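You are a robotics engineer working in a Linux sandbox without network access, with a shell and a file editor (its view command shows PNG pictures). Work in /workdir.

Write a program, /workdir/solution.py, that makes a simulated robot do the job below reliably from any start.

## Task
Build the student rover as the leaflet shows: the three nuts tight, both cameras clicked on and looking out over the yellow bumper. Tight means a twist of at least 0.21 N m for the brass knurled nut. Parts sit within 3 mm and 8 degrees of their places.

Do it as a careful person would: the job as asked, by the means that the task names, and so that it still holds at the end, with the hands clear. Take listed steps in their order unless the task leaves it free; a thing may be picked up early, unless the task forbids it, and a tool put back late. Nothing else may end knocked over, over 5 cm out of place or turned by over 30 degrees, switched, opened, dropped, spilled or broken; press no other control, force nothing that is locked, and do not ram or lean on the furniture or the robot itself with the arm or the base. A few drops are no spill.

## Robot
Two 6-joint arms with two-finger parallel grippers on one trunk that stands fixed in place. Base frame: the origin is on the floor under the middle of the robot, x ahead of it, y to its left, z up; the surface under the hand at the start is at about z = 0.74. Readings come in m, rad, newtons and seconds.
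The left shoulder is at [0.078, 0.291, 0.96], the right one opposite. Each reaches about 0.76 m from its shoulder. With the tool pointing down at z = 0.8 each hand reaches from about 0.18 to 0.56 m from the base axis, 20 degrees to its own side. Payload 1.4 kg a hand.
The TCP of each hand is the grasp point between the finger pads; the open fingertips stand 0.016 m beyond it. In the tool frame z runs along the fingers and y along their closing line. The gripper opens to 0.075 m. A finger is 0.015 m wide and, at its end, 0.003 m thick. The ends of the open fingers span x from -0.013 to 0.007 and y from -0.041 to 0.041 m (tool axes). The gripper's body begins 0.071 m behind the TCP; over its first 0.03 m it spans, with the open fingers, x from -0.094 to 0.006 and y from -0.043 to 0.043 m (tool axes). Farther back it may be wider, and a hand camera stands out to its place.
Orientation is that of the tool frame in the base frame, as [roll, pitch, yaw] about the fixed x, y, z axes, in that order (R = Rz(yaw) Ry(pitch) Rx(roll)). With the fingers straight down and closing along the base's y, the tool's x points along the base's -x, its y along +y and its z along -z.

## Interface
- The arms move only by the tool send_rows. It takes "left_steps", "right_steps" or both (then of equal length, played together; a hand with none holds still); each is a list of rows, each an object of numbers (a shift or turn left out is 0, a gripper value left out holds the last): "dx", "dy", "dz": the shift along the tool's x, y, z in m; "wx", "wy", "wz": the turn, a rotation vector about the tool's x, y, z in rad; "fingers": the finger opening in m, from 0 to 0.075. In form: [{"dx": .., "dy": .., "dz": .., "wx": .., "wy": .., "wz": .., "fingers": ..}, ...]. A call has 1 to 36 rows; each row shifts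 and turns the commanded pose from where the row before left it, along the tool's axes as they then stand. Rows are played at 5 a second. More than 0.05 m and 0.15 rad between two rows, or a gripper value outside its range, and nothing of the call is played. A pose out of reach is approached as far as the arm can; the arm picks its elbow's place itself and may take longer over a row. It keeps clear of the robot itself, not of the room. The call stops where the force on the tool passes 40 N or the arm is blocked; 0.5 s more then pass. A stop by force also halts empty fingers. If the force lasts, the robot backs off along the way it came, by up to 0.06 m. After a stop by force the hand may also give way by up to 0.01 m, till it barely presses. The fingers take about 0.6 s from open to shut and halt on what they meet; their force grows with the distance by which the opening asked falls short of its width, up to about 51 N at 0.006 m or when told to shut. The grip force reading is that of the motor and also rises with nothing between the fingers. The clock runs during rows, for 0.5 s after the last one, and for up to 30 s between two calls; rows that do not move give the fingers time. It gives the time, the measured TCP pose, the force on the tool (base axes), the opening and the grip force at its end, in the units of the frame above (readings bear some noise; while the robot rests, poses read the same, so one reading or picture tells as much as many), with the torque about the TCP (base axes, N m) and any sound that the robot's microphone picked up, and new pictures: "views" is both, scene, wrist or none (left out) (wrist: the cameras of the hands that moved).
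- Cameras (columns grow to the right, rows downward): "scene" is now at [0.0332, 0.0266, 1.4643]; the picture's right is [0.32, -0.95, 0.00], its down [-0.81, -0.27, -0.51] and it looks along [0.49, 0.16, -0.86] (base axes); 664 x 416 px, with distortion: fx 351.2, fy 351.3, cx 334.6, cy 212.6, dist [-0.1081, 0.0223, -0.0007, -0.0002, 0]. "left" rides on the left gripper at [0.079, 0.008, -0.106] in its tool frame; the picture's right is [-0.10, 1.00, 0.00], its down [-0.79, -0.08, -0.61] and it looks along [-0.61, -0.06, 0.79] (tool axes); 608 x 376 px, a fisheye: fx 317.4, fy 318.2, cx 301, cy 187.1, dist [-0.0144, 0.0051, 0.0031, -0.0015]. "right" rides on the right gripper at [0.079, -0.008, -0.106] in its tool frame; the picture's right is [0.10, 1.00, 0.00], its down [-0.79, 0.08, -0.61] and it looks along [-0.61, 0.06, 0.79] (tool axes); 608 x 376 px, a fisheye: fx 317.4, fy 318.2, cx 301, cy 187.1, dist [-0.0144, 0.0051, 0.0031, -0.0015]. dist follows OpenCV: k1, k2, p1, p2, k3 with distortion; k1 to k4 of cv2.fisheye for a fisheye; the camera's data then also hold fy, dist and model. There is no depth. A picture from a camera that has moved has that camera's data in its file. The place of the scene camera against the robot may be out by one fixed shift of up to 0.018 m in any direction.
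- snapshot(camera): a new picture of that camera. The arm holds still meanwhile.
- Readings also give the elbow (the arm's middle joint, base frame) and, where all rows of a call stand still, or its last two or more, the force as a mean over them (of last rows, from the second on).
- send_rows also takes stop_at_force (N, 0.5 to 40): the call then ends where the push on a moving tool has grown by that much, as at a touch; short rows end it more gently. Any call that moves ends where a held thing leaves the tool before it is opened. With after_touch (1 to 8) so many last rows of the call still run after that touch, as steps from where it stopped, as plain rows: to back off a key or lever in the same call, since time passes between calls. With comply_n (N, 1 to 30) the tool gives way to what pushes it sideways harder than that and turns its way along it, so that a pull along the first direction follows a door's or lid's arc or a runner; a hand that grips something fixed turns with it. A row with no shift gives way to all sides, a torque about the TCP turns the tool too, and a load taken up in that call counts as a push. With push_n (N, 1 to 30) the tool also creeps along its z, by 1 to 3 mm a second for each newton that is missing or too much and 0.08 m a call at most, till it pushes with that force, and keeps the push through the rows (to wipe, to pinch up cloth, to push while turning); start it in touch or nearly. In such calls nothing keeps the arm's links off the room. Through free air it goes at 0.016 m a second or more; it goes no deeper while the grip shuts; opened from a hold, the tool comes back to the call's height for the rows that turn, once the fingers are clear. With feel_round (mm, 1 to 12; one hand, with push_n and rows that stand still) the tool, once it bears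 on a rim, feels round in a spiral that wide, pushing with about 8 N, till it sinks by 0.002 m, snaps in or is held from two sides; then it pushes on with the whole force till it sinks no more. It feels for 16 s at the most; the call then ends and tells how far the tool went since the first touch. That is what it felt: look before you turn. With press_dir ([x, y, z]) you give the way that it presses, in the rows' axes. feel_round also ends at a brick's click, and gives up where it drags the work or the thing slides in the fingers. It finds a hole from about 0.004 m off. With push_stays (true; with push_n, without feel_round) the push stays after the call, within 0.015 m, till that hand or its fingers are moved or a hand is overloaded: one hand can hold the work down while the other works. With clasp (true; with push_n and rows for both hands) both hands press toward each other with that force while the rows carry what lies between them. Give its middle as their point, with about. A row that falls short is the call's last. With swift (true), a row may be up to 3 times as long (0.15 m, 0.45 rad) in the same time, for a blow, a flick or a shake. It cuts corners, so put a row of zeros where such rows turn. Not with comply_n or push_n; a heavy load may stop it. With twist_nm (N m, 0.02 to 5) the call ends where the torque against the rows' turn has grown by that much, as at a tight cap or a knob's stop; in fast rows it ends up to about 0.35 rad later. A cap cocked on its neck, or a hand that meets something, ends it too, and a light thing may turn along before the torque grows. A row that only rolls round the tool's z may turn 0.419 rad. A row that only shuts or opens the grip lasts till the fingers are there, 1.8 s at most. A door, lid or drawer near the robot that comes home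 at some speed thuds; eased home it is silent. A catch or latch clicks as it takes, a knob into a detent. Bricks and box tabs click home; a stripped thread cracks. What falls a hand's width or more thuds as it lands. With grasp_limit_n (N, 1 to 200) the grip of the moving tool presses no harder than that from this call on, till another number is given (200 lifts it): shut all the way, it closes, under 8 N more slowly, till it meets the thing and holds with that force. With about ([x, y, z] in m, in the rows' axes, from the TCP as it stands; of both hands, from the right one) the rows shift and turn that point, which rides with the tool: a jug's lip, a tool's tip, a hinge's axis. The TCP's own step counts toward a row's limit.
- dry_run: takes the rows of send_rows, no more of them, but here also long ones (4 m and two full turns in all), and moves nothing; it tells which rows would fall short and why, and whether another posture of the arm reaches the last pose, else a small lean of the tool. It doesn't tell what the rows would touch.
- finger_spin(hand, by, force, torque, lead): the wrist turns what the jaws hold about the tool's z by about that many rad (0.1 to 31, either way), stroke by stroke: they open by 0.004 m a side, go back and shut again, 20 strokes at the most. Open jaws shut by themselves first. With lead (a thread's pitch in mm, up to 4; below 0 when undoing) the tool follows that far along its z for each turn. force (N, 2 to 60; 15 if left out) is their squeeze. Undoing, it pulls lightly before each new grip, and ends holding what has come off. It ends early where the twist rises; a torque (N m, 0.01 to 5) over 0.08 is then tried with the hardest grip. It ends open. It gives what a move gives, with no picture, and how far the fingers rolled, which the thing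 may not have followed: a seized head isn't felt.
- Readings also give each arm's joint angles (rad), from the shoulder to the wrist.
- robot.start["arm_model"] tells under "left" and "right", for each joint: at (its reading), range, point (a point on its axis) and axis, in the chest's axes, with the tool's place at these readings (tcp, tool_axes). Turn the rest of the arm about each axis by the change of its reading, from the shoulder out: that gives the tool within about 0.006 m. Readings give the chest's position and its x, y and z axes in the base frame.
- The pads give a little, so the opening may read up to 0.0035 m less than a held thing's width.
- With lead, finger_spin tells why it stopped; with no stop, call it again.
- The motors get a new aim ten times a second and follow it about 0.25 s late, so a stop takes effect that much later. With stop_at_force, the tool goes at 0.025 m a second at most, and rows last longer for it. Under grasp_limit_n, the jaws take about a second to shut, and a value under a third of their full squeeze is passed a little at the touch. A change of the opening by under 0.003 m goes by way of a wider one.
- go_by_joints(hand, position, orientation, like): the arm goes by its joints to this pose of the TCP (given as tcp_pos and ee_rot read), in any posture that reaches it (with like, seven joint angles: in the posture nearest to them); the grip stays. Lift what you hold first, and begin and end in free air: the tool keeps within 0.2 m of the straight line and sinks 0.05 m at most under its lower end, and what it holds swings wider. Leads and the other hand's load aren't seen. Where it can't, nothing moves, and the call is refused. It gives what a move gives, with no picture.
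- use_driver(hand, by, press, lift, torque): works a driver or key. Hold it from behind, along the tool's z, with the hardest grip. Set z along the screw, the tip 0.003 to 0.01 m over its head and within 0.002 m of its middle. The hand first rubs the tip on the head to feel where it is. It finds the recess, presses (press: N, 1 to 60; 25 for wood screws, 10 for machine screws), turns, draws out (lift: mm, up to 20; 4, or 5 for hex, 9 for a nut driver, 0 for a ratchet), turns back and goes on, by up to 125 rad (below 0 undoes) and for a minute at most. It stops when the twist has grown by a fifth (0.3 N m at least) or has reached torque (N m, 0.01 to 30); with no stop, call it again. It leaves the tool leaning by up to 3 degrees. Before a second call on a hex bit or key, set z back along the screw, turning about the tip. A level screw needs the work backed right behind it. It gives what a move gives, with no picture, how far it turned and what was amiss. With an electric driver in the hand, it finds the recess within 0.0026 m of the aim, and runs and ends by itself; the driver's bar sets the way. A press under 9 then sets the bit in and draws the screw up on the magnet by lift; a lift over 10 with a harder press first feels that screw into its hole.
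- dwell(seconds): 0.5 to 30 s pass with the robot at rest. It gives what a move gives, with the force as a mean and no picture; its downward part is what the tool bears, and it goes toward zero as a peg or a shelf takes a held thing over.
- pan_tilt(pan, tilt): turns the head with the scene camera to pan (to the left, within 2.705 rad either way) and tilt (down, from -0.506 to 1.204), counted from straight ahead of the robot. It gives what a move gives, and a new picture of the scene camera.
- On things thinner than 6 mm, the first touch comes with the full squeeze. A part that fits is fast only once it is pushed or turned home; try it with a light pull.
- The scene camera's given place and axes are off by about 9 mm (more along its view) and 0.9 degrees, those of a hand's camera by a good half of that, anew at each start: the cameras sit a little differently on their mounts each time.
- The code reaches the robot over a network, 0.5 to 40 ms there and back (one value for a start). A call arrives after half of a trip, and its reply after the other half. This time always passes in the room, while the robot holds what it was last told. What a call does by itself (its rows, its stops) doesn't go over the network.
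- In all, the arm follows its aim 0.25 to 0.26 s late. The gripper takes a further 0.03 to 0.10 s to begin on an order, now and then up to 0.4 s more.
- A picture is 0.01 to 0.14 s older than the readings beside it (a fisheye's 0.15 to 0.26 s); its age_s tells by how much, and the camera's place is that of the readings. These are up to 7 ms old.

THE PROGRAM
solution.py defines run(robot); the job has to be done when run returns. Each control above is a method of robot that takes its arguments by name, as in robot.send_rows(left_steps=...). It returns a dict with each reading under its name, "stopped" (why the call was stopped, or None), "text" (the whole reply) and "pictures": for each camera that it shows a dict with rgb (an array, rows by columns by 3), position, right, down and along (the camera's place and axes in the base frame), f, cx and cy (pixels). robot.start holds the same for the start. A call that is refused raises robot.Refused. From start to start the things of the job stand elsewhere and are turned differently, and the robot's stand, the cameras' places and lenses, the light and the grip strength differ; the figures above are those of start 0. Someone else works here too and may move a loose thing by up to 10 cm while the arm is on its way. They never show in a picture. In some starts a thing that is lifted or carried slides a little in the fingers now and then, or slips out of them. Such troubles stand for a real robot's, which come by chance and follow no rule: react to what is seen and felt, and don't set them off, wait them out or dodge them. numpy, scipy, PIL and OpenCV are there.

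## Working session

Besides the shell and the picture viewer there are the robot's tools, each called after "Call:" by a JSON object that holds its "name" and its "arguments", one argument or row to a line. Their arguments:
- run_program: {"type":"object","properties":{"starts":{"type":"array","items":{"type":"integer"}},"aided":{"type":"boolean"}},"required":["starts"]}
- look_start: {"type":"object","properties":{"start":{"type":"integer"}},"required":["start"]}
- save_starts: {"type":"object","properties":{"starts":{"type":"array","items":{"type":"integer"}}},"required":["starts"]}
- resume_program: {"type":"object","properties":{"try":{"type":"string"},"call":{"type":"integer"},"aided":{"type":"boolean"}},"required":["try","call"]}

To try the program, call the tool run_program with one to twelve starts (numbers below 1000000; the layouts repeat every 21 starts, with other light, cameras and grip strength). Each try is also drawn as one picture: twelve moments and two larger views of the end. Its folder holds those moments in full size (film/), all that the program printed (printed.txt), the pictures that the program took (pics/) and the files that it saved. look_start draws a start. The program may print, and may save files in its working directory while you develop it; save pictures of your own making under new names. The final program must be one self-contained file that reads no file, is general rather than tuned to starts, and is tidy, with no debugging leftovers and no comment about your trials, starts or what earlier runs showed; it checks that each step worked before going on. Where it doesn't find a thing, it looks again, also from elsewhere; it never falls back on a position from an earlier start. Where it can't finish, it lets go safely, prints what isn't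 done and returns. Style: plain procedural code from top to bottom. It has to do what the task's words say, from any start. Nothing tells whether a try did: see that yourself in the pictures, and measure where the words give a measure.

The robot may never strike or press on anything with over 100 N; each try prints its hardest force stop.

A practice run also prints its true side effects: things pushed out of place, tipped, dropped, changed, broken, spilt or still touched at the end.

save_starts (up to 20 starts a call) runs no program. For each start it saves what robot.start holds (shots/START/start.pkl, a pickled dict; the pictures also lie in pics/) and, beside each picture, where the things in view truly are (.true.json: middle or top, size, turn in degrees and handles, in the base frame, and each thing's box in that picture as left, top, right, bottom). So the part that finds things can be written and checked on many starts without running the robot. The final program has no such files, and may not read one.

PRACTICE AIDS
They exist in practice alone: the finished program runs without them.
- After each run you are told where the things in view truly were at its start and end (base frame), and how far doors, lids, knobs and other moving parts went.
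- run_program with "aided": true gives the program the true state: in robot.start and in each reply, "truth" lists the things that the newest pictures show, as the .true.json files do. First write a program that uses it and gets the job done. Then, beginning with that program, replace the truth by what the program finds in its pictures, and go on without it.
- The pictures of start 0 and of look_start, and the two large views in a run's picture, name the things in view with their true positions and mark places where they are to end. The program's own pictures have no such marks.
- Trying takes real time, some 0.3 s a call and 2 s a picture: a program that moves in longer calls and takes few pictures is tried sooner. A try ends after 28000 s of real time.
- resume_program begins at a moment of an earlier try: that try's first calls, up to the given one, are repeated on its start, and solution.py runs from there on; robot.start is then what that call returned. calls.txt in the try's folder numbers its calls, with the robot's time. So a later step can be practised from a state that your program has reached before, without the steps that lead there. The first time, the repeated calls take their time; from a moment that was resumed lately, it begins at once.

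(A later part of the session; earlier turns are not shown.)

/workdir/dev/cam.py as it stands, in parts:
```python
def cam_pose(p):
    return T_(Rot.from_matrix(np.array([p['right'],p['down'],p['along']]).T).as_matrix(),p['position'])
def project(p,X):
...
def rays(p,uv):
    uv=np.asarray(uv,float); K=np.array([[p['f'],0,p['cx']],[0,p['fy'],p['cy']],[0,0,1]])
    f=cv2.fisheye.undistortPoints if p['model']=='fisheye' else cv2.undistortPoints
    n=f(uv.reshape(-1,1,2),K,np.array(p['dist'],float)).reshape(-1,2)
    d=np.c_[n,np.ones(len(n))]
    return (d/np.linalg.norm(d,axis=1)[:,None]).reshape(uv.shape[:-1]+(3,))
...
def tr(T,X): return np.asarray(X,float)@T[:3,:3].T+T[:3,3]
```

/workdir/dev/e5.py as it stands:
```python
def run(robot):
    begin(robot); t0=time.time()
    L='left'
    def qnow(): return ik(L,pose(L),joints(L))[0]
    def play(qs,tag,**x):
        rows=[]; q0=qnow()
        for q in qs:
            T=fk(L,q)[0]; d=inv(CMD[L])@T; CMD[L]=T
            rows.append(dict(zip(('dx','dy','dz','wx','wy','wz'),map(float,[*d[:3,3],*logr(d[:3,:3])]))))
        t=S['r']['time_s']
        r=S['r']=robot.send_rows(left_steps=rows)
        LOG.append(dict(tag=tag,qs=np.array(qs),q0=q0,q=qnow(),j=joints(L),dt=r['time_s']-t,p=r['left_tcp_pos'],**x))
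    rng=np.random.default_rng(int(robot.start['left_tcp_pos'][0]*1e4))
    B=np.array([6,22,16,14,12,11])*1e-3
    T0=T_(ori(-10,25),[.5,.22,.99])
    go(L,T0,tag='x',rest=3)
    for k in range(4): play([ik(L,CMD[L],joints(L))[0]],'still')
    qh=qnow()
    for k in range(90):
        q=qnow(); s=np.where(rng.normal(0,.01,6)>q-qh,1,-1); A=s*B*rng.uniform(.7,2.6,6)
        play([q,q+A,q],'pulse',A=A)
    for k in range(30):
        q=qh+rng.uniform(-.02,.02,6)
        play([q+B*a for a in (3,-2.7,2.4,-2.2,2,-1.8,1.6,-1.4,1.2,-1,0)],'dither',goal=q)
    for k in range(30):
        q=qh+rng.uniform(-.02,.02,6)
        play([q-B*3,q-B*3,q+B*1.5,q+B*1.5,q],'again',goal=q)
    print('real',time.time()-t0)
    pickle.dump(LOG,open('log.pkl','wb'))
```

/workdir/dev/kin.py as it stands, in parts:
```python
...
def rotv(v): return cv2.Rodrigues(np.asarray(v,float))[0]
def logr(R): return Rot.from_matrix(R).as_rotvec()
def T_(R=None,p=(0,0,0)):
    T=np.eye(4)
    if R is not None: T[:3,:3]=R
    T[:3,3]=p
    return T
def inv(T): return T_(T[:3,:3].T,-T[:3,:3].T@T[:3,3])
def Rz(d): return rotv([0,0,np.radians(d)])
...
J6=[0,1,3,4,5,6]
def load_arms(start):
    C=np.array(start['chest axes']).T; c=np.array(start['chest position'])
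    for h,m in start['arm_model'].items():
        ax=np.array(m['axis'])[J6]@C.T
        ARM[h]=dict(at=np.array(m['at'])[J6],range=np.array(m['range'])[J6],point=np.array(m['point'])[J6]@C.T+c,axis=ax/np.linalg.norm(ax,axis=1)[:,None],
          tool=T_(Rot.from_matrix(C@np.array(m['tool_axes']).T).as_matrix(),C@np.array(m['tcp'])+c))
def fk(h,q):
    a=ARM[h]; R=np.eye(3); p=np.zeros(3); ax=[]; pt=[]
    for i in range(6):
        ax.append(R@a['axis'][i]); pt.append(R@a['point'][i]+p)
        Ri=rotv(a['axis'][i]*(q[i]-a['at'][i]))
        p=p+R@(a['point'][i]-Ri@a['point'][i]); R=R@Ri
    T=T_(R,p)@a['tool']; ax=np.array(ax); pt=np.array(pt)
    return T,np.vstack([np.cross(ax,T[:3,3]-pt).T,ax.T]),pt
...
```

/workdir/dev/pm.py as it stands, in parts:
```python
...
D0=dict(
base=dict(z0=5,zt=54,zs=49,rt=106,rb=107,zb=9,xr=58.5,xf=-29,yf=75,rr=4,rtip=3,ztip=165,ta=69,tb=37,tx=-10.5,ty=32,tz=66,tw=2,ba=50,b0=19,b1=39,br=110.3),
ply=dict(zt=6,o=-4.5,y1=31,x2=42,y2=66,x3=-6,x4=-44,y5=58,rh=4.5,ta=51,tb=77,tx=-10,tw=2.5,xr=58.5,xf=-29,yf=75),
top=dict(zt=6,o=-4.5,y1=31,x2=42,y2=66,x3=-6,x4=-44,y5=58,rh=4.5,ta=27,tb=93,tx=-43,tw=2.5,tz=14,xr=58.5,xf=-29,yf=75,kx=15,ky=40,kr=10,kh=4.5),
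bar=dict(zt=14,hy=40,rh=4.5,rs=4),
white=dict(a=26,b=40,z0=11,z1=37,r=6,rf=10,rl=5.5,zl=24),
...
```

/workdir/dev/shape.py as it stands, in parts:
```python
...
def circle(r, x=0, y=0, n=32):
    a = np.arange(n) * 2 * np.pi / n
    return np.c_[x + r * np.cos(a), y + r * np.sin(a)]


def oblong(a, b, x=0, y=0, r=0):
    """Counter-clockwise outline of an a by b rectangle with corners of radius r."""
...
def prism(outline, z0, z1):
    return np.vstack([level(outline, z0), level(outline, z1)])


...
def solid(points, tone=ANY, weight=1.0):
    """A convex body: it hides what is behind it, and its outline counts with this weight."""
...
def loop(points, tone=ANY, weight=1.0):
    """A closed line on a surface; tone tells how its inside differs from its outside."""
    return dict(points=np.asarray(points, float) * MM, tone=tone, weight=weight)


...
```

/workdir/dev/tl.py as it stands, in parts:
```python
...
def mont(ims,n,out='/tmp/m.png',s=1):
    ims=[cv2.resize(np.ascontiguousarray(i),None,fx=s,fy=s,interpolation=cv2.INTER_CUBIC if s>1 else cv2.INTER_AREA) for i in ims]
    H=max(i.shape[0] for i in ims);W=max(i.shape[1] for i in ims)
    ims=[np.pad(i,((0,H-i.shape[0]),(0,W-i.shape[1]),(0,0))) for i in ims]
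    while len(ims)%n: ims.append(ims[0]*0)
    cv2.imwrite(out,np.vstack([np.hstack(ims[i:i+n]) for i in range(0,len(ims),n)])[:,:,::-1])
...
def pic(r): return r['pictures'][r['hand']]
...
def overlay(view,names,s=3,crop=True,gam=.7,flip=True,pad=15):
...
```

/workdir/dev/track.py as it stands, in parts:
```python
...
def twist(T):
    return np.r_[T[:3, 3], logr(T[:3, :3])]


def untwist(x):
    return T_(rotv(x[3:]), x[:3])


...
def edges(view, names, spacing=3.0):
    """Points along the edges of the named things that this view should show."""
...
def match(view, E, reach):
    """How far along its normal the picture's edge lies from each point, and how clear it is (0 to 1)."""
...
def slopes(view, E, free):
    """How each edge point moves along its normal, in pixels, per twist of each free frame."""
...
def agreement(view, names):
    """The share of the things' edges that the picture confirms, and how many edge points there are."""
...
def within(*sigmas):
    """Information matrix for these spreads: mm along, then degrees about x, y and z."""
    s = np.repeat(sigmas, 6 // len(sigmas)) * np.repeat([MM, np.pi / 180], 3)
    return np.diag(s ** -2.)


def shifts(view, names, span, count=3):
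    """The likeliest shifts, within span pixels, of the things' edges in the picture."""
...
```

Call:
{"name": "run_program", "arguments": {
  "starts": [1,2],
  "aided": true
}}

```text
start 1: the program crashed; ended at 107 s after 96 calls; force stops 0; side effects: none; picture: runs/008_start1/film.png
truly, at the start (base frame, m): round drive base middle [0.499, 0.238, 0.826], turned -87.0 degrees; blue battery pack middle [0.451, 0.031, 0.755], turned -91.0 degrees; blue battery pack middle [0.542, 0.081, 0.755], turned -78.0 degrees; short black post middle [0.534, 0.02, 0.774], turned -90.0 degrees; long silver post middle [0.586, 0.02, 0.782], turned -90.0 degrees; short black post middle [0.534, -0.03, 0.774], turned -90.0 degrees; long silver post middle [0.586, -0.03, 0.782], turned -90.0 degrees; short black post middle [0.534, -0.08, 0.774], turned -90.0 degrees; long silver post middle [0.586, -0.08, 0.782], turned -90.0 degrees; plywood deck middle [0.351, 0.496, 0.748], turned -88.0 degrees; mini computer middle [0.459, -0.131, 0.754], turned -63.0 degrees; black top deck middle [0.53, 0.476, 0.75], turned -87.0 degrees; mast rod middle [0.534, -0.13, 0.789], turned -90.0 degrees; mast rod middle [0.586, -0.13, 0.789], turned -90.0 degrees; red crossbar middle [0.332, 0.287, 0.751], turned -64.0 degrees; brass knurled nut middle [0.351, 0.065, 0.748], turned -171.0 degrees
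truly, at the end (base frame, m): round drive base middle [0.499, 0.238, 0.826], turned -87.0 degrees; blue battery pack middle [0.451, 0.031, 0.755], turned -91.0 degrees; blue battery pack middle [0.542, 0.081, 0.755], turned -78.0 degrees; short black post middle [0.534, 0.02, 0.774], turned -90.0 degrees; long silver post middle [0.586, 0.02, 0.782], turned -90.0 degrees; short black post middle [0.534, -0.03, 0.774], turned -90.0 degrees; long silver post middle [0.586, -0.03, 0.782], turned -90.0 degrees; short black post middle [0.534, -0.08, 0.774], turned -90.0 degrees; long silver post middle [0.586, -0.08, 0.782], turned -90.0 degrees; plywood deck middle [0.351, 0.496, 0.748], turned -88.0 degrees; mini computer middle [0.459, -0.131, 0.754], turned -63.0 degrees; black top deck middle [0.53, 0.476, 0.75], turned -87.0 degrees; mast rod middle [0.534, -0.13, 0.789], turned -90.0 degrees; mast rod middle [0.586, -0.13, 0.789], turned -90.0 degrees; red crossbar middle [0.332, 0.287, 0.751], turned -64.0 degrees; brass knurled nut middle [0.351, 0.065, 0.748], turned -171.0 degrees
Traceback (most recent call last):
  File "solution.py", line 127, in run
    play([q+B*a for a in (3,-2.7,2.4,-2.2,2,-1.8,1.6,-1.4,1.2,-1,0)],'dither',goal=q)
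    ~~~~^^^^^^^^^^^^^^^^^^^^^^^^^^^^^^^^^^^^^^^^^^^^^^^^^^^^^^^^^^^^^^^^^^^^^^^^^^^^^
  File "solution.py", line 114, in play
    r=S['r']=robot.send_rows(left_steps=rows)
             ~~~~~~~~~~~~~~~^^^^^^^^^^^^^^^^^
Refused: row 2 steps farther than a row can; nothing moved

start 2: the program crashed; ended at 107 s after 96 calls; force stops 0; side effects: none; picture: runs/008_start2/film.png
truly, at the start (base frame, m): round drive base middle [0.488, 0.23, 0.826], turned -80.0 degrees; blue battery pack middle [0.458, 0.058, 0.755], turned -88.0 degrees; blue battery pack middle [0.457, -0.011, 0.755], turned -82.0 degrees; short black post middle [0.534, 0.02, 0.774], turned -90.0 degrees; long silver post middle [0.586, 0.02, 0.782], turned -90.0 degrees; short black post middle [0.534, -0.03, 0.774], turned -90.0 degrees; long silver post middle [0.586, -0.03, 0.782], turned -90.0 degrees; short black post middle [0.534, -0.08, 0.774], turned -90.0 degrees; long silver post middle [0.586, -0.08, 0.782], turned -90.0 degrees; plywood deck middle [0.367, 0.511, 0.748], turned -94.0 degrees; mini computer middle [0.421, -0.145, 0.754], turned -101.0 degrees; black top deck middle [0.533, 0.494, 0.75], turned -87.0 degrees; mast rod middle [0.534, -0.13, 0.789], turned -90.0 degrees; mast rod middle [0.586, -0.13, 0.789], turned -90.0 degrees; red crossbar middle [0.296, 0.245, 0.751], turned -111.0 degrees; brass knurled nut middle [0.362, 0.032, 0.748], turned 179.0 degrees
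truly, at the end (base frame, m): round drive base middle [0.488, 0.23, 0.826], turned -80.0 degrees; blue battery pack middle [0.458, 0.058, 0.755], turned -88.0 degrees; blue battery pack middle [0.457, -0.011, 0.755], turned -82.0 degrees; short black post middle [0.534, 0.02, 0.774], turned -90.0 degrees; long silver post middle [0.586, 0.02, 0.782], turned -90.0 degrees; short black post middle [0.534, -0.03, 0.774], turned -90.0 degrees; long silver post middle [0.586, -0.03, 0.782], turned -90.0 degrees; short black post middle [0.534, -0.08, 0.774], turned -90.0 degrees; long silver post middle [0.586, -0.08, 0.782], turned -90.0 degrees; plywood deck middle [0.367, 0.511, 0.748], turned -94.0 degrees; mini computer middle [0.421, -0.145, 0.754], turned -101.0 degrees; black top deck middle [0.533, 0.494, 0.75], turned -87.0 degrees; mast rod middle [0.534, -0.13, 0.789], turned -90.0 degrees; mast rod middle [0.586, -0.13, 0.789], turned -90.0 degrees; red crossbar middle [0.296, 0.245, 0.751], turned -111.0 degrees; brass knurled nut middle [0.362, 0.032, 0.748], turned 179.0 degrees
Traceback (most recent call last):
  File "solution.py", line 127, in run
    play([q+B*a for a in (3,-2.7,2.4,-2.2,2,-1.8,1.6,-1.4,1.2,-1,0)],'dither',goal=q)
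    ~~~~^^^^^^^^^^^^^^^^^^^^^^^^^^^^^^^^^^^^^^^^^^^^^^^^^^^^^^^^^^^^^^^^^^^^^^^^^^^^^
  File "solution.py", line 114, in play
    r=S['r']=robot.send_rows(left_steps=rows)
             ~~~~~~~~~~~~~~~^^^^^^^^^^^^^^^^^
Refused: row 2 steps farther than a row can; nothing moved
```

```bash
cd /workdir; python3 -c "import matplotlib" ; cat >> dev/tl.py <<'E'
def scat(series,title='',W=300,H=260,xl=None,yl=None):
    im=np.full((H,W,3),255,np.uint8); al=np.vstack([np.c_[x,y] for x,y in series])
    xl=xl or (al[:,0].min(),al[:,0].max()); yl=yl or (al[:,1].min(),al[:,1].max())
    f=lambda x,y:(int(10+(x-xl[0])/(xl[1]-xl[0]+1e-9)*(W-20)),int(H-20-(y-yl[0])/(yl[1]-yl[0]+1e-9)*(H-40)))
    cv2.line(im,f(xl[0],0),f(xl[1],0),(180,)*3);cv2.line(im,f(0,yl[0]),f(0,yl[1]),(180,)*3)
    for (x,y),c in zip(series,[(255,0,0),(0,0,255),(0,160,0),(200,120,0),(160,0,160),(0,160,160)]*5):
        for a,b in zip(x,y): cv2.circle(im,f(a,b),2,c,-1)
    cv2.putText(im,f'{title} x{xl[0]:.3g}..{xl[1]:.3g} y{yl[0]:.3g}..{yl[1]:.3g}',(2,12),0,.4,(0,0,0)); im[:,-1]=0; im[-1]=0
    return im
E
cat > /tmp/t.py <<'E'
exec(open('dev/tl.py').read())
Ls=[pickle.load(open(f'runs/008_start{s}/log.pkl','rb')) for s in (1,2)]
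ims=[]
for j in range(6):
    ims.append(scat([([r['A'][j]*1e3 for r in L if r['tag']=='pulse'],[(r['q']-r['q0'])[j]*1e3 for r in L if r['tag']=='pulse']) for L in Ls],f'j{j+1}',440,360))
mont(ims,3)
for L in Ls:
    print([r['p'] for r in L if r['tag']=='still'])
    for t in ('dither','again'):
        e=np.array([r['q']-r['goal'] for r in L if r['tag']==t])*1e3
        print(t,e.mean(0).round(1),e.std(0).round(1),np.mean([r['dt'] for r in L if r['tag']==t]))
    print(np.std([r['q']-r['j'] for r in L if 'j' in r],0)*1e3,np.mean([r['q']-r['j'] for r in L if 'j' in r],0)*1e3)
E
python3 /tmp/t.py
```

```text
Traceback (most recent call last):
  File "<string>", line 1, in <module>
    import matplotlib
ModuleNotFoundError: No module named 'matplotlib'
Traceback (most recent call last):
  File "/tmp/t.py", line 2, in <module>
    Ls=[pickle.load(open(f'runs/008_start{s}/log.pkl','rb')) for s in (1,2)]
                    ~~~~^^^^^^^^^^^^^^^^^^^^^^^^^^^^^^^^^^^
FileNotFoundError: [Errno 2] No such file or directory: 'runs/008_start1/log.pkl'
```

View /tmp/m.png

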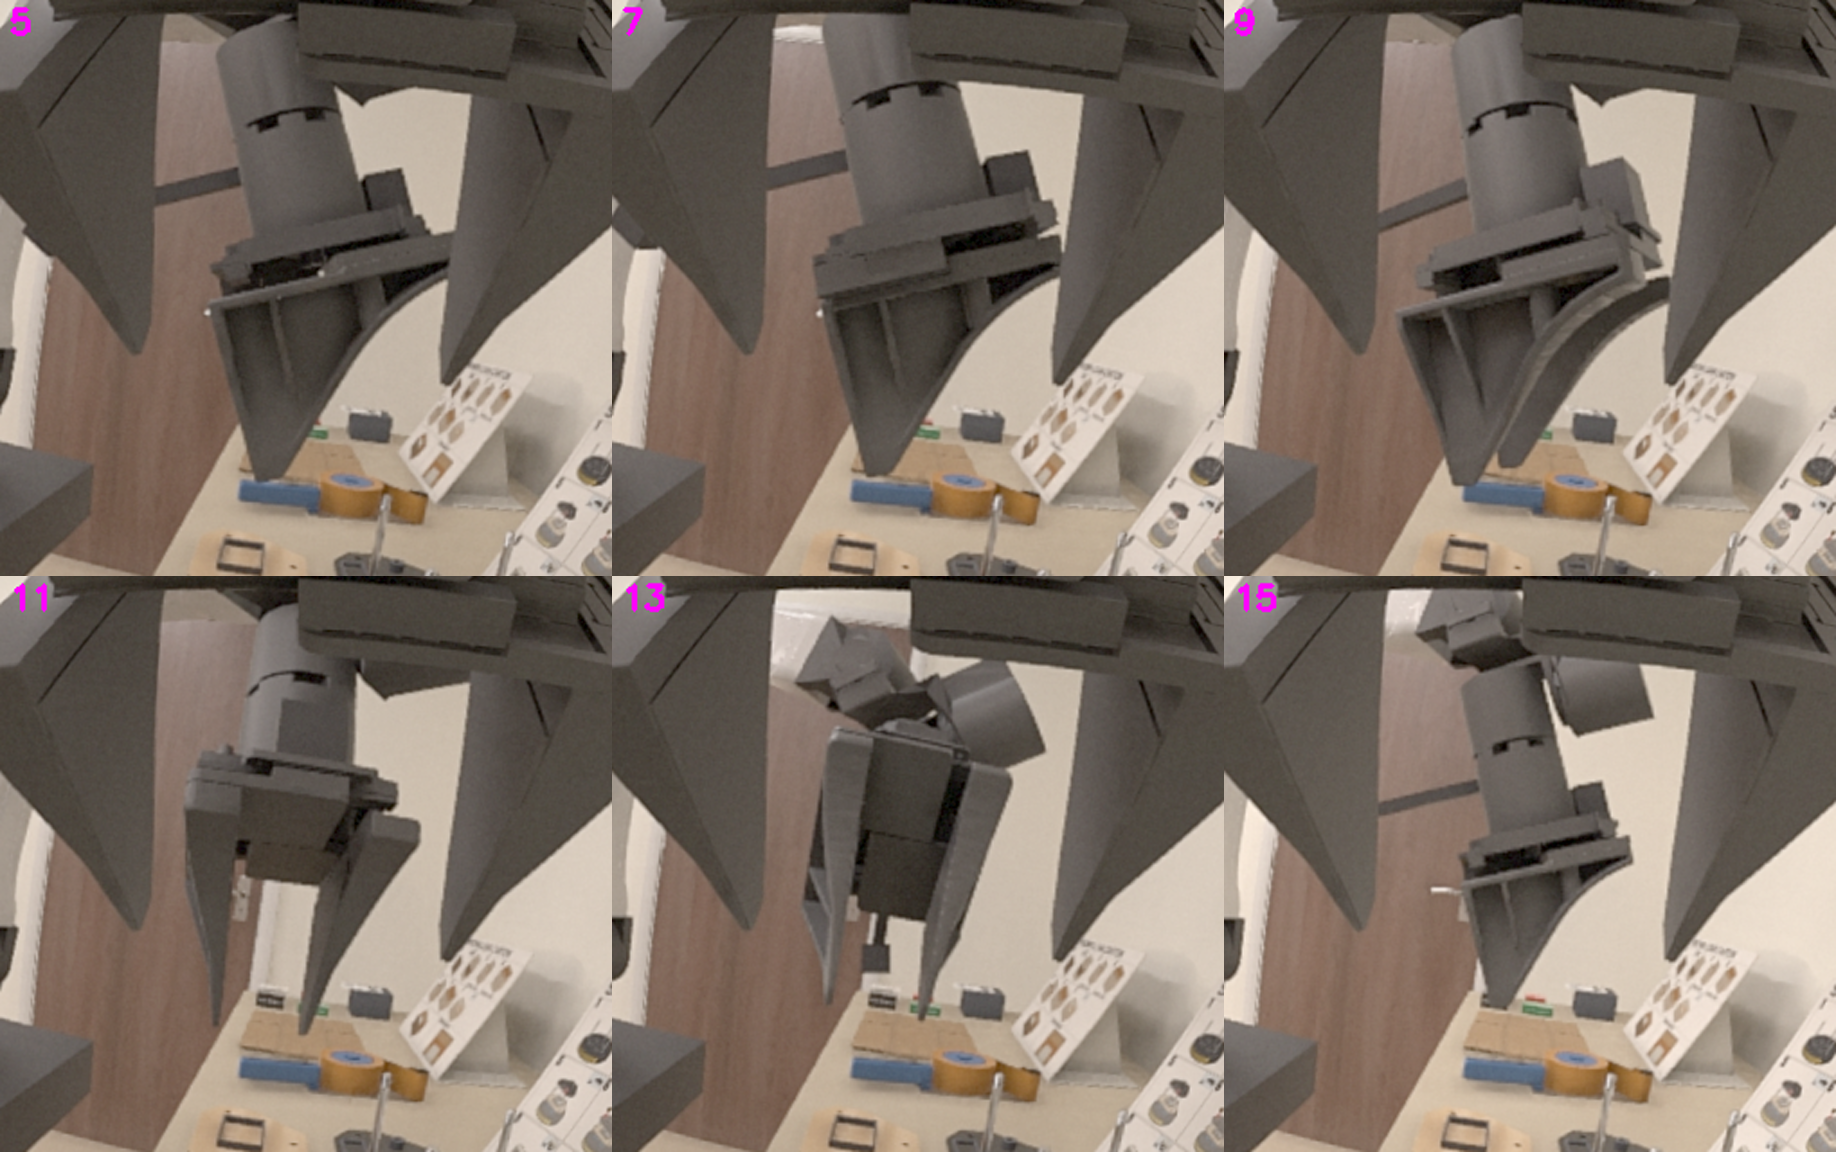

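```bash
cd /workdir; sed -i 's/^def run(robot):/def run(robot):\n    try: run_(robot)\n    finally: pickle.dump(LOG,open("log.pkl","wb"))\ndef run_(robot):/; s/q+B\*a for a in/q+B*a*np.array([1,1,-1,1,1,1]) for a in/; s/play(\[q-B\*3,q-B\*3,q+B\*1.5,q+B\*1.5,q\]/play([q+B*a*np.array([1,1,-1,1,1,1]) for a in (-3,-3,1.5,1.5,0)]/' dev/e5.py
cat dev/kin.py dev/cam.py dev/mv0.py dev/e5.py | sed 's/^    print(len(LOG).*$/    if r["stopped"] or "out of reach" in r["text"]: print(len(LOG),r["stopped"],r["text"])/' > solution.py
```

```text
(no output)
```

Call:
{"name": "run_program", "arguments": {
  "starts": [1,2],
  "aided": true
}}

```text
start 1: the program ran to its end; ended at 234 s after 155 calls; force stops 0; side effects: none; picture: runs/009_start1/film.png
truly, at the start (base frame, m): round drive base middle [0.499, 0.238, 0.826], turned -87.0 degrees; blue battery pack middle [0.451, 0.031, 0.755], turned -91.0 degrees; blue battery pack middle [0.542, 0.081, 0.755], turned -78.0 degrees; short black post middle [0.534, 0.02, 0.774], turned -90.0 degrees; long silver post middle [0.586, 0.02, 0.782], turned -90.0 degrees; short black post middle [0.534, -0.03, 0.774], turned -90.0 degrees; long silver post middle [0.586, -0.03, 0.782], turned -90.0 degrees; short black post middle [0.534, -0.08, 0.774], turned -90.0 degrees; long silver post middle [0.586, -0.08, 0.782], turned -90.0 degrees; plywood deck middle [0.351, 0.496, 0.748], turned -88.0 degrees; mini computer middle [0.459, -0.131, 0.754], turned -63.0 degrees; black top deck middle [0.53, 0.476, 0.75], turned -87.0 degrees; mast rod middle [0.534, -0.13, 0.789], turned -90.0 degrees; mast rod middle [0.586, -0.13, 0.789], turned -90.0 degrees; red crossbar middle [0.332, 0.287, 0.751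], turned -64.0 degrees; brass knurled nut middle [0.351, 0.065, 0.748], turned -171.0 degrees
truly, at the end (base frame, m): round drive base middle [0.499, 0.238, 0.826], turned -87.0 degrees; blue battery pack middle [0.451, 0.031, 0.755], turned -91.0 degrees; blue battery pack middle [0.542, 0.081, 0.755], turned -78.0 degrees; short black post middle [0.534, 0.02, 0.774], turned -90.0 degrees; long silver post middle [0.586, 0.02, 0.782], turned -90.0 degrees; short black post middle [0.534, -0.03, 0.774], turned -90.0 degrees; long silver post middle [0.586, -0.03, 0.782], turned -90.0 degrees; short black post middle [0.534, -0.08, 0.774], turned -90.0 degrees; long silver post middle [0.586, -0.08, 0.782], turned -90.0 degrees; plywood deck middle [0.351, 0.496, 0.748], turned -88.0 degrees; mini computer middle [0.459, -0.131, 0.754], turned -63.0 degrees; black top deck middle [0.53, 0.476, 0.75], turned -87.0 degrees; mast rod middle [0.534, -0.13, 0.789], turned -90.0 degrees; mast rod middle [0.586, -0.13, 0.789], turned -90.0 degrees; red crossbar middle [0.332, 0.287, 0.751], turned -64.0 degrees; brass knurled nut middle [0.351, 0.065, 0.748], turned -171.0 degrees
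real 198.545814037323

start 2: the program ran to its end; ended at 233 s after 155 calls; force stops 0; side effects: none; picture: runs/009_start2/film.png
truly, at the start (base frame, m): round drive base middle [0.488, 0.23, 0.826], turned -80.0 degrees; blue battery pack middle [0.458, 0.058, 0.755], turned -88.0 degrees; blue battery pack middle [0.457, -0.011, 0.755], turned -82.0 degrees; short black post middle [0.534, 0.02, 0.774], turned -90.0 degrees; long silver post middle [0.586, 0.02, 0.782], turned -90.0 degrees; short black post middle [0.534, -0.03, 0.774], turned -90.0 degrees; long silver post middle [0.586, -0.03, 0.782], turned -90.0 degrees; short black post middle [0.534, -0.08, 0.774], turned -90.0 degrees; long silver post middle [0.586, -0.08, 0.782], turned -90.0 degrees; plywood deck middle [0.367, 0.511, 0.748], turned -94.0 degrees; mini computer middle [0.421, -0.145, 0.754], turned -101.0 degrees; black top deck middle [0.533, 0.494, 0.75], turned -87.0 degrees; mast rod middle [0.534, -0.13, 0.789], turned -90.0 degrees; mast rod middle [0.586, -0.13, 0.789], turned -90.0 degrees; red crossbar middle [0.296, 0.245, 0.751], turned -111.0 degrees; brass knurled nut middle [0.362, 0.032, 0.748], turned 179.0 degrees
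truly, at the end (base frame, m): round drive base middle [0.488, 0.23, 0.826], turned -80.0 degrees; blue battery pack middle [0.458, 0.058, 0.755], turned -88.0 degrees; blue battery pack middle [0.457, -0.011, 0.755], turned -82.0 degrees; short black post middle [0.534, 0.02, 0.774], turned -90.0 degrees; long silver post middle [0.586, 0.02, 0.782], turned -90.0 degrees; short black post middle [0.534, -0.03, 0.774], turned -90.0 degrees; long silver post middle [0.586, -0.03, 0.782], turned -90.0 degrees; short black post middle [0.534, -0.08, 0.774], turned -90.0 degrees; long silver post middle [0.586, -0.08, 0.782], turned -90.0 degrees; plywood deck middle [0.367, 0.511, 0.748], turned -94.0 degrees; mini computer middle [0.421, -0.145, 0.754], turned -101.0 degrees; black top deck middle [0.533, 0.494, 0.75], turned -87.0 degrees; mast rod middle [0.534, -0.13, 0.789], turned -90.0 degrees; mast rod middle [0.586, -0.13, 0.789], turned -90.0 degrees; red crossbar middle [0.296, 0.245, 0.751], turned -111.0 degrees; brass knurled nut middle [0.362, 0.032, 0.748], turned 179.0 degrees
real 196.3973400592804
```

```bash
cd /workdir; rm /tmp/m.png; sed -i 's/008_/009_/' /tmp/t.py; python3 /tmp/t.py
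```

```text
[[0.4915, 0.2226, 0.99], [0.4916, 0.2226, 0.9901], [0.4917, 0.2226, 0.9901], [0.4918, 0.2226, 0.9902]]
dither [ 1.   8.7 -0.7  4.2  3.4  2. ] [1.7 4.1 5.3 3.8 2.4 1.7] 2.7266666666666666
again [ 0.7 14.3 -5.6  0.6  0.9  2.1] [2.1 3.8 5.7 3.2 1.6 2. ] 1.5300000000000002
[0.70726242 1.001242   1.55990712 1.31465645 0.95009087 0.89249802] [-1.12201321 -0.2131467   0.44180215 -0.32231739 -0.21787579 -0.46577123]
[[0.4914, 0.2211, 0.9901], [0.4915, 0.2211, 0.9902], [0.4916, 0.2212, 0.9902], [0.4917, 0.2212, 0.9903]]
dither [ 2.9  3.6  9.1 -1.3  3.6  3.7] [1.8 3.8 5.7 4.3 1.4 2.1] 2.7199999999999998
again [ 1.2  9.6 10.  -4.7  4.1  2.4] [1.7 3.8 7.3 4.7 1.8 2.1] 1.5166666666666666
[0.65497175 1.04446373 1.46852523 1.32918823 0.95359164 0.95863131] [-0.33358459 -0.31796697  0.34096666 -0.09303323 -0.20953832  0.15193263]
```

View /tmp/m.png

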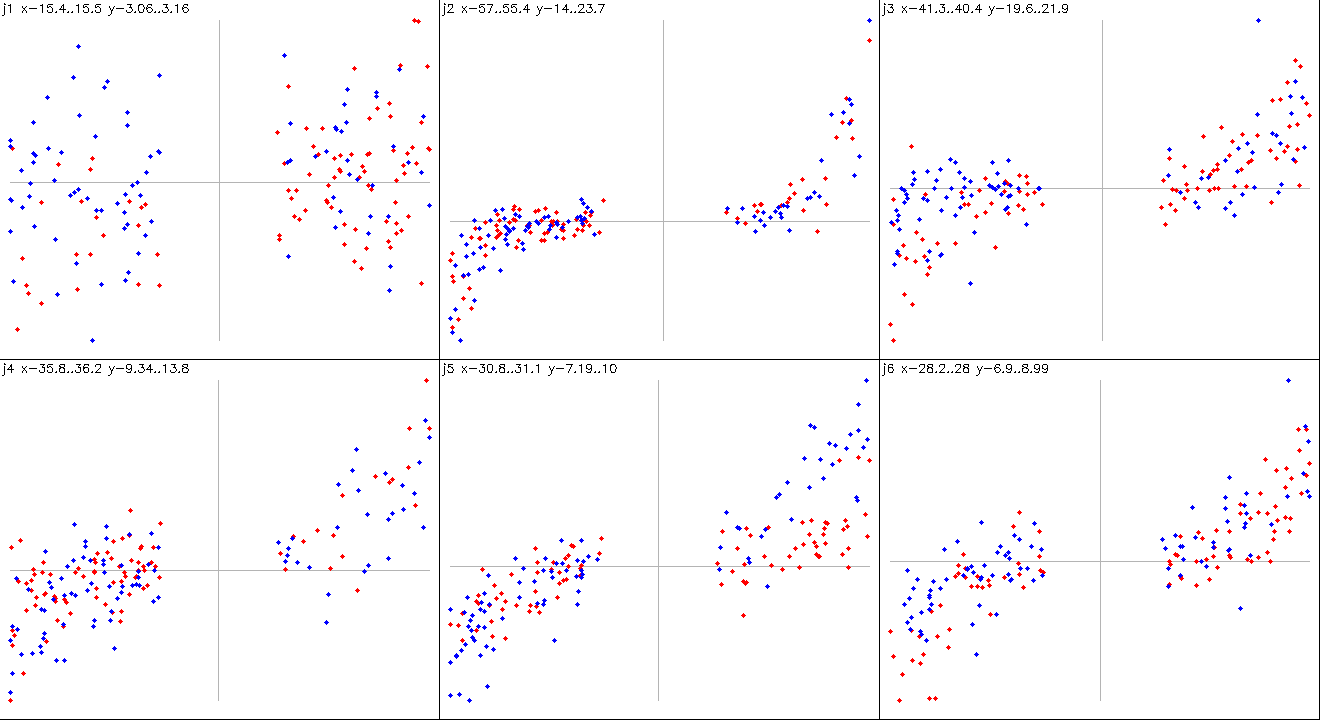

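```bash
cd /workdir; cat > /tmp/t.py <<'E'
exec(open('dev/tl.py').read())
Ls=[[r for r in pickle.load(open(f'runs/009_start{s}/log.pkl','rb')) if r['tag']=='pulse'] for s in (1,2)]
ims=[]
for j in range(6):
    ims.append(scat([([(r['qs'][1][j]-a['j'][j])*1e3 for a,r in zip(L,L[1:])],[(r['j']-a['j'])[j]*1e3 for a,r in zip(L,L[1:])]) for L in Ls],f'j{j+1}',400,280))
mont(ims,3)
E
python3 /tmp/t.py
```

```text
(no output)
```

View /tmp/m.png

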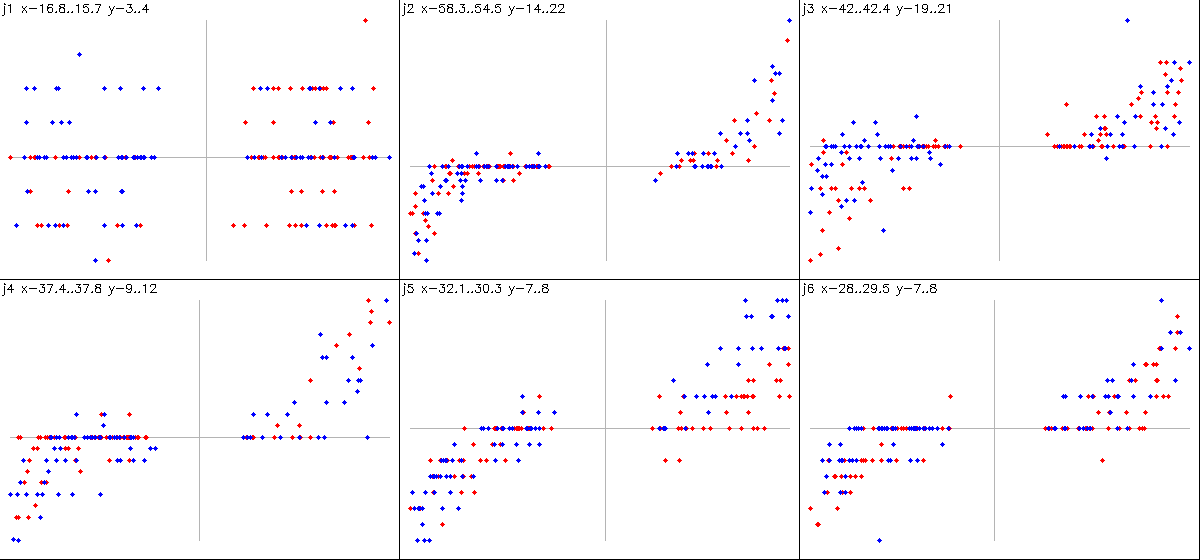

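```bash
cd /workdir; cat > /tmp/t.py <<'E'
exec(open('dev/tl.py').read())
np.set_printoptions(suppress=True,linewidth=200,precision=2)
load_arms(pickle.load(open('shots/4/start.pkl','rb')))
L=pickle.load(open('runs/005_start4/log.pkl','rb'))
A=[]
for r in L:
    h=r['hand']
    if h=='left' and h in r['pictures']:
        T=T_(Rot.from_euler('xyz',r[h+'_ee_rot']).as_matrix(),r[h+'_tcp_pos']);C=cam_pose(pic(r))
        q=np.radians(np.degrees(r[h+'_joint angles']).round(1))[J6]; F=fk(h,q)[0]
        A.append(np.r_[(inv(C)@T)[:3,3],(inv(C)@F)[:3,3],(inv(F)@T)[:3,3],logr((inv(C)@T)[:3,:3]),logr((inv(C)@F)[:3,:3])]*1e3)
A=np.array(A);print(A.mean(0));print(A.std(0)); print((A-A.mean(0))[-6:])
print(np.array([r['right_tcp_pos'] for r in L[1:12]])*1e3)
L=[r for r in pickle.load(open(f'runs/009_start1/log.pkl','rb')) if r['tag']=='pulse']
print(np.array([r['p'][1] for r in L[:30]])*1e3)
E
python3 /tmp/t.py
```

```text
[    0.53    -1.96   133.74     0.52    -1.9    133.79     0.08     0.02    -0.     496.88   547.89 -1602.56   497.05   547.47 -1602.36]
[0.34 0.46 0.24 0.41 0.55 0.32 0.3  0.25 0.21 0.84 0.8  0.64 0.81 0.77 0.75]
[[-0.39 -0.85  0.36 -0.4  -0.82  0.41  0.05  0.01 -0.02 -0.04 -0.31 -0.04 -0.07 -0.04 -0.26]
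 [-0.14 -0.59 -0.12 -0.32 -0.8   0.14 -0.03  0.18 -0.34  0.28  0.31  0.27  0.7   0.71  0.15]
 [ 0.07 -0.46  0.13 -0.13 -0.87  0.27 -0.26  0.18 -0.36 -0.8   0.53  0.22  0.45  0.67  0.47]
 [ 0.11 -0.43  0.11  0.06 -0.28  0.32  0.24  0.07 -0.07  0.99 -0.46  0.03 -0.77  0.25  0.57]
 [ 0.13 -0.47  0.11  0.07 -0.43  0.23  0.1   0.07 -0.07 -0.5  -1.62 -0.51 -0.61  0.59  0.36]
 [ 0.07 -0.42  0.1   0.09 -0.6   0.15 -0.11 -0.03 -0.14 -1.92  0.54  0.03 -0.4   1.05  0.16]]
[[ 305.1 -300.9  997.2]
 [ 304.8 -300.9  997.2]
 [ 304.7 -300.7  997.2]
 [ 304.5 -300.8  997.2]
 [ 304.4 -300.8  997.2]
 [ 304.3 -300.8  997.2]
 [ 304.2 -300.8  997.1]
 [ 304.  -300.9  996.9]
 [ 303.9 -300.9  996.9]
 [ 303.7 -300.9  996.9]
 [ 303.6 -300.9  996.9]]
[221.7 219.5 220.  220.  221.  221.  221.5 221.9 220.8 220.4 220.4 220.9 221.7 222.4 222.3 223.2 222.8 223.8 225.3 226.7 227.  227.6 227.4 228.3 228.6 228.5 228.2 227.8 227.1 226.6]
```

```bash
cd /workdir; cat >> dev/tl.py <<'E'
from scipy.spatial import cKDTree
np.set_printoptions(suppress=True,linewidth=200,precision=2)
def rpose(r,h): return T_(Rot.from_euler('xyz',r[h+'_ee_rot']).as_matrix(),r[h+'_tcp_pos'])
MOUNT={'left':T_(rotv(np.radians([-28.48,-31.4,91.76])),[.0794,.0081,-.1065]),'right':T_(rotv(np.radians([-30.6,-27.75,81.07])),[.0794,-.0081,-.1065])}
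def fit_dims(jobs,priors,D,kinds,builder,reaches,fixed=(),sig=3.,D00=None):
    """jobs: (view,names,setup); kinds: name->kind"""
    free=list(priors); par=[(k,p) for k in sorted(set(kinds.values())) for p in D[k] if (k,p) not in fixed]
    D00=D00 or {k:dict(D[k]) for k in D}
    def setk(k,sh):
        for n,kk in kinds.items():
            if kk==k: SHAPE[n]=sh(n) if callable(sh) else sh
    for reach in reaches:
        cur={k:builder(k,D[k]) for k in set(kinds.values())}
        for k in cur: setk(k,cur[k])
        alt={(k,p):builder(k,{**D[k],p:D[k][p]+.1}) for k,p in par}
        Js=[];ms=[];ws=[]
        for view,names,setup in jobs:
            if setup: setup()
            E=edges(view,names)
            if not E: continue
            wh,cl=match(view,E,reach); J=np.zeros((len(wh),len(par)))
            th=view['things']; view['things']=[]
            for c,(k,p) in enumerate(par):
                for n in names:
                    if kinds.get(n)!=k or not (E['owner']==n).any(): continue
                    setk(k,alt[k,p]); F=edges(view,[n],.7); setk(k,cur[k])
                    for b in np.unique(E['body'][E['owner']==n]):
                        m=(E['owner']==n)&(E['body']==b); f=F['body']==b
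                        if not f.any(): continue
                        a=alt[k,p](n) if callable(alt[k,p]) else alt[k,p]
                        if a[b]['points'].shape==SHAPE[n][b]['points'].shape and np.allclose(a[b]['points'],SHAPE[n][b]['points'],atol=1e-7,rtol=0): continue
                        i=cKDTree(np.c_[F['uv'][f],F['normal'][f]*3]).query(np.c_[E['uv'][m],E['normal'][m]*3])[1]
                        J[m,c]=np.clip(np.sum((F['uv'][f][i]-E['uv'][m])*E['normal'][m],1)/.1,-5,5)
            view['things']=th
            Js.append(np.c_[slopes(view,E,free),J]);ms.append(wh);ws.append(cl*E['weight'])
        J,miss,weight=np.vstack(Js),np.concatenate(ms),np.concatenate(ws)
        info=block_diag(*[priors[f][1] for f in free],np.eye(len(par))/sig**2)
        off=np.concatenate([twist(inv(priors[f][0])@POSE[f]) for f in free]+[[D[k][p]-D00[k][p] for k,p in par]])
        x=np.zeros(len(off))
        for scale in np.array([.6,.4,.25,.25])*reach:
            w=weight/(1+((miss-J@x)/scale)**2)**1.5
            H=J.T@(J*w[:,None])+info; x=np.linalg.solve(H,J.T@(w*miss)-info@off)
        for k,f in enumerate(free): POSE[f]=POSE[f]@untwist(x[6*k:6*k+6])
        for (k,p),v in zip(par,x[6*len(free):]): D[k][p]+=v
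    for k in cur: setk(k,builder(k,D[k]))
    print('rms',np.sqrt(np.average((miss-J@x)**2,weights=w)))
    return dict(zip(par,np.sqrt(np.diag(np.linalg.inv(H)))[6*len(free):]))
E
cat > /tmp/t.py <<'E'
exec(open('dev/tl.py').read())
Ls={s:[r for r in pickle.load(open(f'runs/006_start{s}/log.pkl','rb')) if r['tag']=='fing'] for s in (0,1,3,6)}
Ls[4]=[r for r in pickle.load(open(f'runs/005_start4/log.pkl','rb')) if r['tag']=='fing'][::2]
p=pic(Ls[0][0]);M=MOUNT['left'];P=[]
for a,b in (((229,233),(299,229)),((199,198),(276,193)),((120,121),(215,108)),((104,80),(206,62)),((232,220),(302,215))):
    d=[M[:3,:3]@rays(p,np.array([607,375])-u) for u in (a,b)]
    t=np.linalg.lstsq(np.array([d[0],-d[1]]).T,[0,.0325,0],rcond=None)[0]
    print((M[:3,3]+t[0]*d[0]-[0,.0375,0])*1e3)
# silhouettes
from scipy.optimize import least_squares
from scipy.ndimage import map_coordinates
def sdf(p):
    g=cv2.resize(cv2.GaussianBlur(p['rgb'].mean(2).astype(np.float32),(0,0),.7),None,fx=4,fy=4,interpolation=cv2.INTER_CUBIC)
    m=(g<(np.percentile(g[640:],70)+np.percentile(g[640:],12))/2).astype(np.uint8)
    n,l=cv2.connectedComponents(m); m=(l==np.bincount(l[-60:][m[-60:]>0]).argmax()).astype(np.uint8)
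    return (cv2.distanceTransform(1-m,cv2.DIST_L2,0)-cv2.distanceTransform(m,cv2.DIST_L2,0))/4
data=[(s,r['hand'],r[r['hand']+'_width'],pic(r),sdf(pic(r))) for s in Ls for r in Ls[s]]
keys=sorted({d[:2] for d in data})
V0=np.array([[-38,0,-25],[-3,0,14],[5,0,16],[5,2.5,16],[6,8,-3],[7,24,-44],[7,24,-60]],float)
def res(x):
    V=x[:21].reshape(7,3); r=[(V-V0).ravel()*.1,V[:2,1]*1,V[2:3,1]*10,(V[2:4,2]-16)*30,x[21:]*np.tile([1/3e-3]*3+[1/.005]*3,len(keys))]
    P=np.vstack([V[i]+np.linspace(.1,.9,n)[:,None]*(V[i+1]-V[i]) for i,n in enumerate((20,5,3,8,20,6))])*1e-3
    for s,h,w,p,S in data:
        k=keys.index((s,h)); T=inv(MOUNT[h]@untwist(x[21+6*k:27+6*k]))
        for sg in (1,-1):
            Q=P if sg*(1 if h=='left' else -1)<0 or w>.03 else P[25:]
            uv=(project(p,tr(T,(Q+[0,w/2,0])*[1,sg,1]))+.5)*4-.5
            r.append(map_coordinates(S,uv.T[::-1],order=1,mode='nearest',output=float))
    return np.concatenate(r)
s=least_squares(res,np.r_[V0.ravel(),np.zeros(6*len(keys))],loss='soft_l1',x_scale=np.r_[np.ones(21),np.full(6*len(keys),1e-3)],max_nfev=60)
print(np.sqrt(np.mean(s.fun**2)));print(s.x[:21].reshape(7,3))
for k,key in enumerate(keys): print(key,s.x[21+6*k:27+6*k]*[1e3,1e3,1e3,57.3,57.3,57.3])
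pickle.dump({key:MOUNT[key[1]]@untwist(s.x[21+6*k:27+6*k]) for k,key in enumerate(keys)},open('dev/mounts.pkl','wb'))
E
python3 /tmp/t.py
```

```text
[ 5.3  -0.89 18.97]
[ 0.93  7.73 -3.59]
[  3.68  22.78 -50.59]
[  2.51  22.68 -65.95]
[ 0.29 -2.79 15.85]
0.38342117841316614
[[-38.27   1.45 -23.48]
 [ -5.8   -0.08  14.19]
 [  7.02   0.17  16.  ]
 [  7.67   2.77  16.  ]
 [  7.93   7.2  -11.01]
 [  7.79  21.21 -44.32]
 [  8.11  23.37 -50.61]]
(0, 'left') [ 2.31 -0.36 -1.25 -0.37  0.08 -0.51]
(0, 'right') [ 3.78 -6.86 -7.88  0.19  0.14 -0.29]
(1, 'left') [-0.75 -2.28  5.   -0.13  0.03 -0.3 ]
(1, 'right') [-2.53 -0.91  2.83  0.11  0.35 -0.58]
(3, 'left') [-3.64  3.94  7.03  0.68  0.26 -0.06]
(3, 'right') [ 2.03  3.46  6.17 -0.06 -0.31  0.08]
(4, 'left') [  1.3    2.28 -10.2   -0.14   0.29  -0.17]
(4, 'right') [ 0.11 -1.68 -2.56 -0.09 -0.23  0.49]
(6, 'left') [ 2.44  0.67  6.35  0.31  0.12 -0.47]
(6, 'right') [ 0.77 -1.13 -1.77 -0.14  0.24  0.36]
```

```bash
cd /workdir; cat >> dev/pm.py <<'E'
D0['finger']=dict(xa=-39,xb=-6.5,zb=14.5,xt=6.5,yt=2.8,yk=7.2,zk=-8,ys=23,zs=-50,yu=24)
def finger(d,s):
    line=np.array([[d['xa'],0,-23.5],[d['xb'],0,d['zb']],[d['xt'],0,16],[d['xt'],d['yt'],16],[d['xt'],d['yk'],d['zk']],[d['xt'],d['ys'],d['zs']],[d['xt'],d['yu'],-64]])
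    tip=[[6,0,16],[6,3,16],[-5,0,16],[-5,3,16],[6,0,-70],[6,14,-70],[-76,0,-70],[-76,14,-70]]
    root=[[6,7,-8],[-20,7,-8],[6,23,-50],[-55,20,-50],[6,24,-72],[-94,20,-72],[6,0,-72],[-94,0,-72],[-20,0,-8]]
    return [loop(line*(1,s,1),DARK),solid(np.array(tip)*(1,s,1),weight=0),solid(np.array(root)*(1,s,1),weight=0)]
PALM=[solid(prism(oblong(100,86,-44),-102,-69),weight=0),solid(prism(circle(30,-44,0,12),-240,-100),weight=0)]
_b=build
def build(k,d):
    if k=='finger':
        c={s:finger(d,s)+[solid(prism(oblong(44,72,-44+s*28,-s*12),-76,-64),weight=0)] for s in (1,-1)}
        return lambda n:c[1 if '+' in n else -1]
    return _b(k,d)
E
cat >> dev/tl.py <<'E'
def hand_view(p,tag,mount,w,things):
    v=dict(p); v['frame']='c'+tag; PARENT['t'+tag]='c'+tag; POSE['t'+tag]=inv(mount); SHAPE['t'+tag]=PALM
    for s,n in ((1,'finger+'+tag),(-1,'finger-'+tag)):
        PARENT[n]='t'+tag; POSE[n]=T_(None,(0,s*w/2,0)); SHAPE[n]=FING(n)
    v['things']=list(things)+['t'+tag,'finger+'+tag,'finger-'+tag]
    return v
import os,json
if os.path.exists('/workdir/dev/dims.json'):
    for k,v in json.load(open('/workdir/dev/dims.json')).items(): D0[k].update({a:b for a,b in v.items() if a in D0[k]})
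FING=build('finger',D0['finger'])
def aim_camera(v,names,prior,span=50):
    f=v['frame']; T0=POSE[f].copy(); best=(-1,T0)
    for a,b,_ in shifts(v,names,span,4):
        POSE[f]=T0@T_(rotv(np.cross(b,a)))
        fit([(v,names)],{f:(POSE[f].copy(),prior)},(12,9,7,5,4,3,2,2))
        s=agreement(v,names)[0]
        if s>best[0]: best=(s,POSE[f].copy())
    POSE[f]=best[1]; return best[0]
KIND={'round drive base':'base','blue battery pack':'bat','short black post':'short','long silver post':'long','plywood deck':'ply','mini computer':'comp','black top deck':'top','mast rod':'mast','red crossbar':'bar','brass knurled nut':'nut'}
def put_truth(truth,suffix,kinds):
    out=[]
    for i,t in enumerate(truth):
        k=KIND.get(t['name'])
        if not k: print(t); continue
        n=f'{k}{i}{suffix}'; kinds[n]=k; out.append(n); SHAPE[n]=build(k,D0[k])
        POSE[n]=T_(Rz(t['yaw']+90),[*t['centre'][:2],t['foot_top_z'][0]])@T_(None,(D0[k]['o']*1e-3 if k in('ply','top') else 0,0,0))
    n='rack'+suffix; kinds[n]='rack'; SHAPE[n]=build('rack',D0['rack']); POSE[n]=T_(None,(.56,-.055,.74))
    return out+[n]
E
cat > /tmp/t.py <<'E'
exec(open('dev/tl.py').read())
Ms=pickle.load(open('dev/mounts.pkl','rb'))
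Ls={s:[r for r in pickle.load(open(f'runs/006_start{s}/log.pkl','rb')) if r['tag']=='fing'] for s in (0,1,3,6)}
Ls[4]=[r for r in pickle.load(open(f'runs/005_start4/log.pkl','rb')) if r['tag']=='fing'][::2]
jobs=[];pri={};kinds={}
for s in Ls:
    for i,r in enumerate(Ls[s]):
        h=r['hand'];tag=f'{s}_{i}';v=hand_view(pic(r),tag,np.eye(4),r[h+'_width'],[])
        PARENT['t'+tag]=None; v['frame']=f=f'm{s}{h}'; POSE[f]=T_(None,(-.001,0,0))@Ms[s,h]; pri[f]=(MOUNT[h],within(4,4,8,.3,.3,.3))
        ns=v['things'][1:]; jobs.append((v,ns,None)); kinds.update({n:'finger' for n in ns})
sd=fit_dims(jobs,pri,D0,kinds,build,(4,3,2,2,2),fixed=[('finger','xt')])
print({k:round(v,1) for k,v in D0['finger'].items()})
for f in pri: print(f,twist(inv(pri[f][0])@POSE[f])*[1e3,1e3,1e3,57.3,57.3,57.3])
pickle.dump({(s,h):POSE[f'm{s}{h}'] for s,h in Ms},open('dev/mounts2.pkl','wb'))
json.dump(D0,open('dev/dims.json','w'))
for n in SHAPE:
    for b in SHAPE[n]: b['weight']=1
mont([overlay(jobs[i][0],jobs[i][0]['things'],2) for i in (0,10)],2)
E
python3 /tmp/t.py
```

```text
rms 0.20826781016563586
{'xa': np.float64(-33.9), 'xb': np.float64(-6.1), 'zb': np.float64(16.0), 'xt': 6.5, 'yt': np.float64(2.7), 'yk': np.float64(7.5), 'zk': np.float64(-10.9), 'ys': np.float64(23.7), 'zs': np.float64(-49.7), 'yu': np.float64(23.7)}
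m0left [ 2.55  0.32  0.05 -0.33  0.03 -0.47]
m0right [ 3.69 -6.45 -6.57  0.09  0.13 -0.28]
m1left [-0.58 -1.79  6.42 -0.18  0.02 -0.3 ]
m1right [-2.47 -0.41  4.24  0.06  0.27 -0.56]
m3left [-3.36  4.4   8.17  0.57  0.19 -0.04]
m3right [ 1.78  4.08  7.33 -0.07 -0.25  0.08]
m6left [ 2.64  1.27  7.71  0.33  0.09 -0.45]
m6right [ 0.68 -0.62 -0.34 -0.18  0.22  0.35]
m4left [ 1.53  3.01 -8.58 -0.01  0.25 -0.14]
m4right [-0.08 -1.03 -1.22 -0.02 -0.2   0.48]
```

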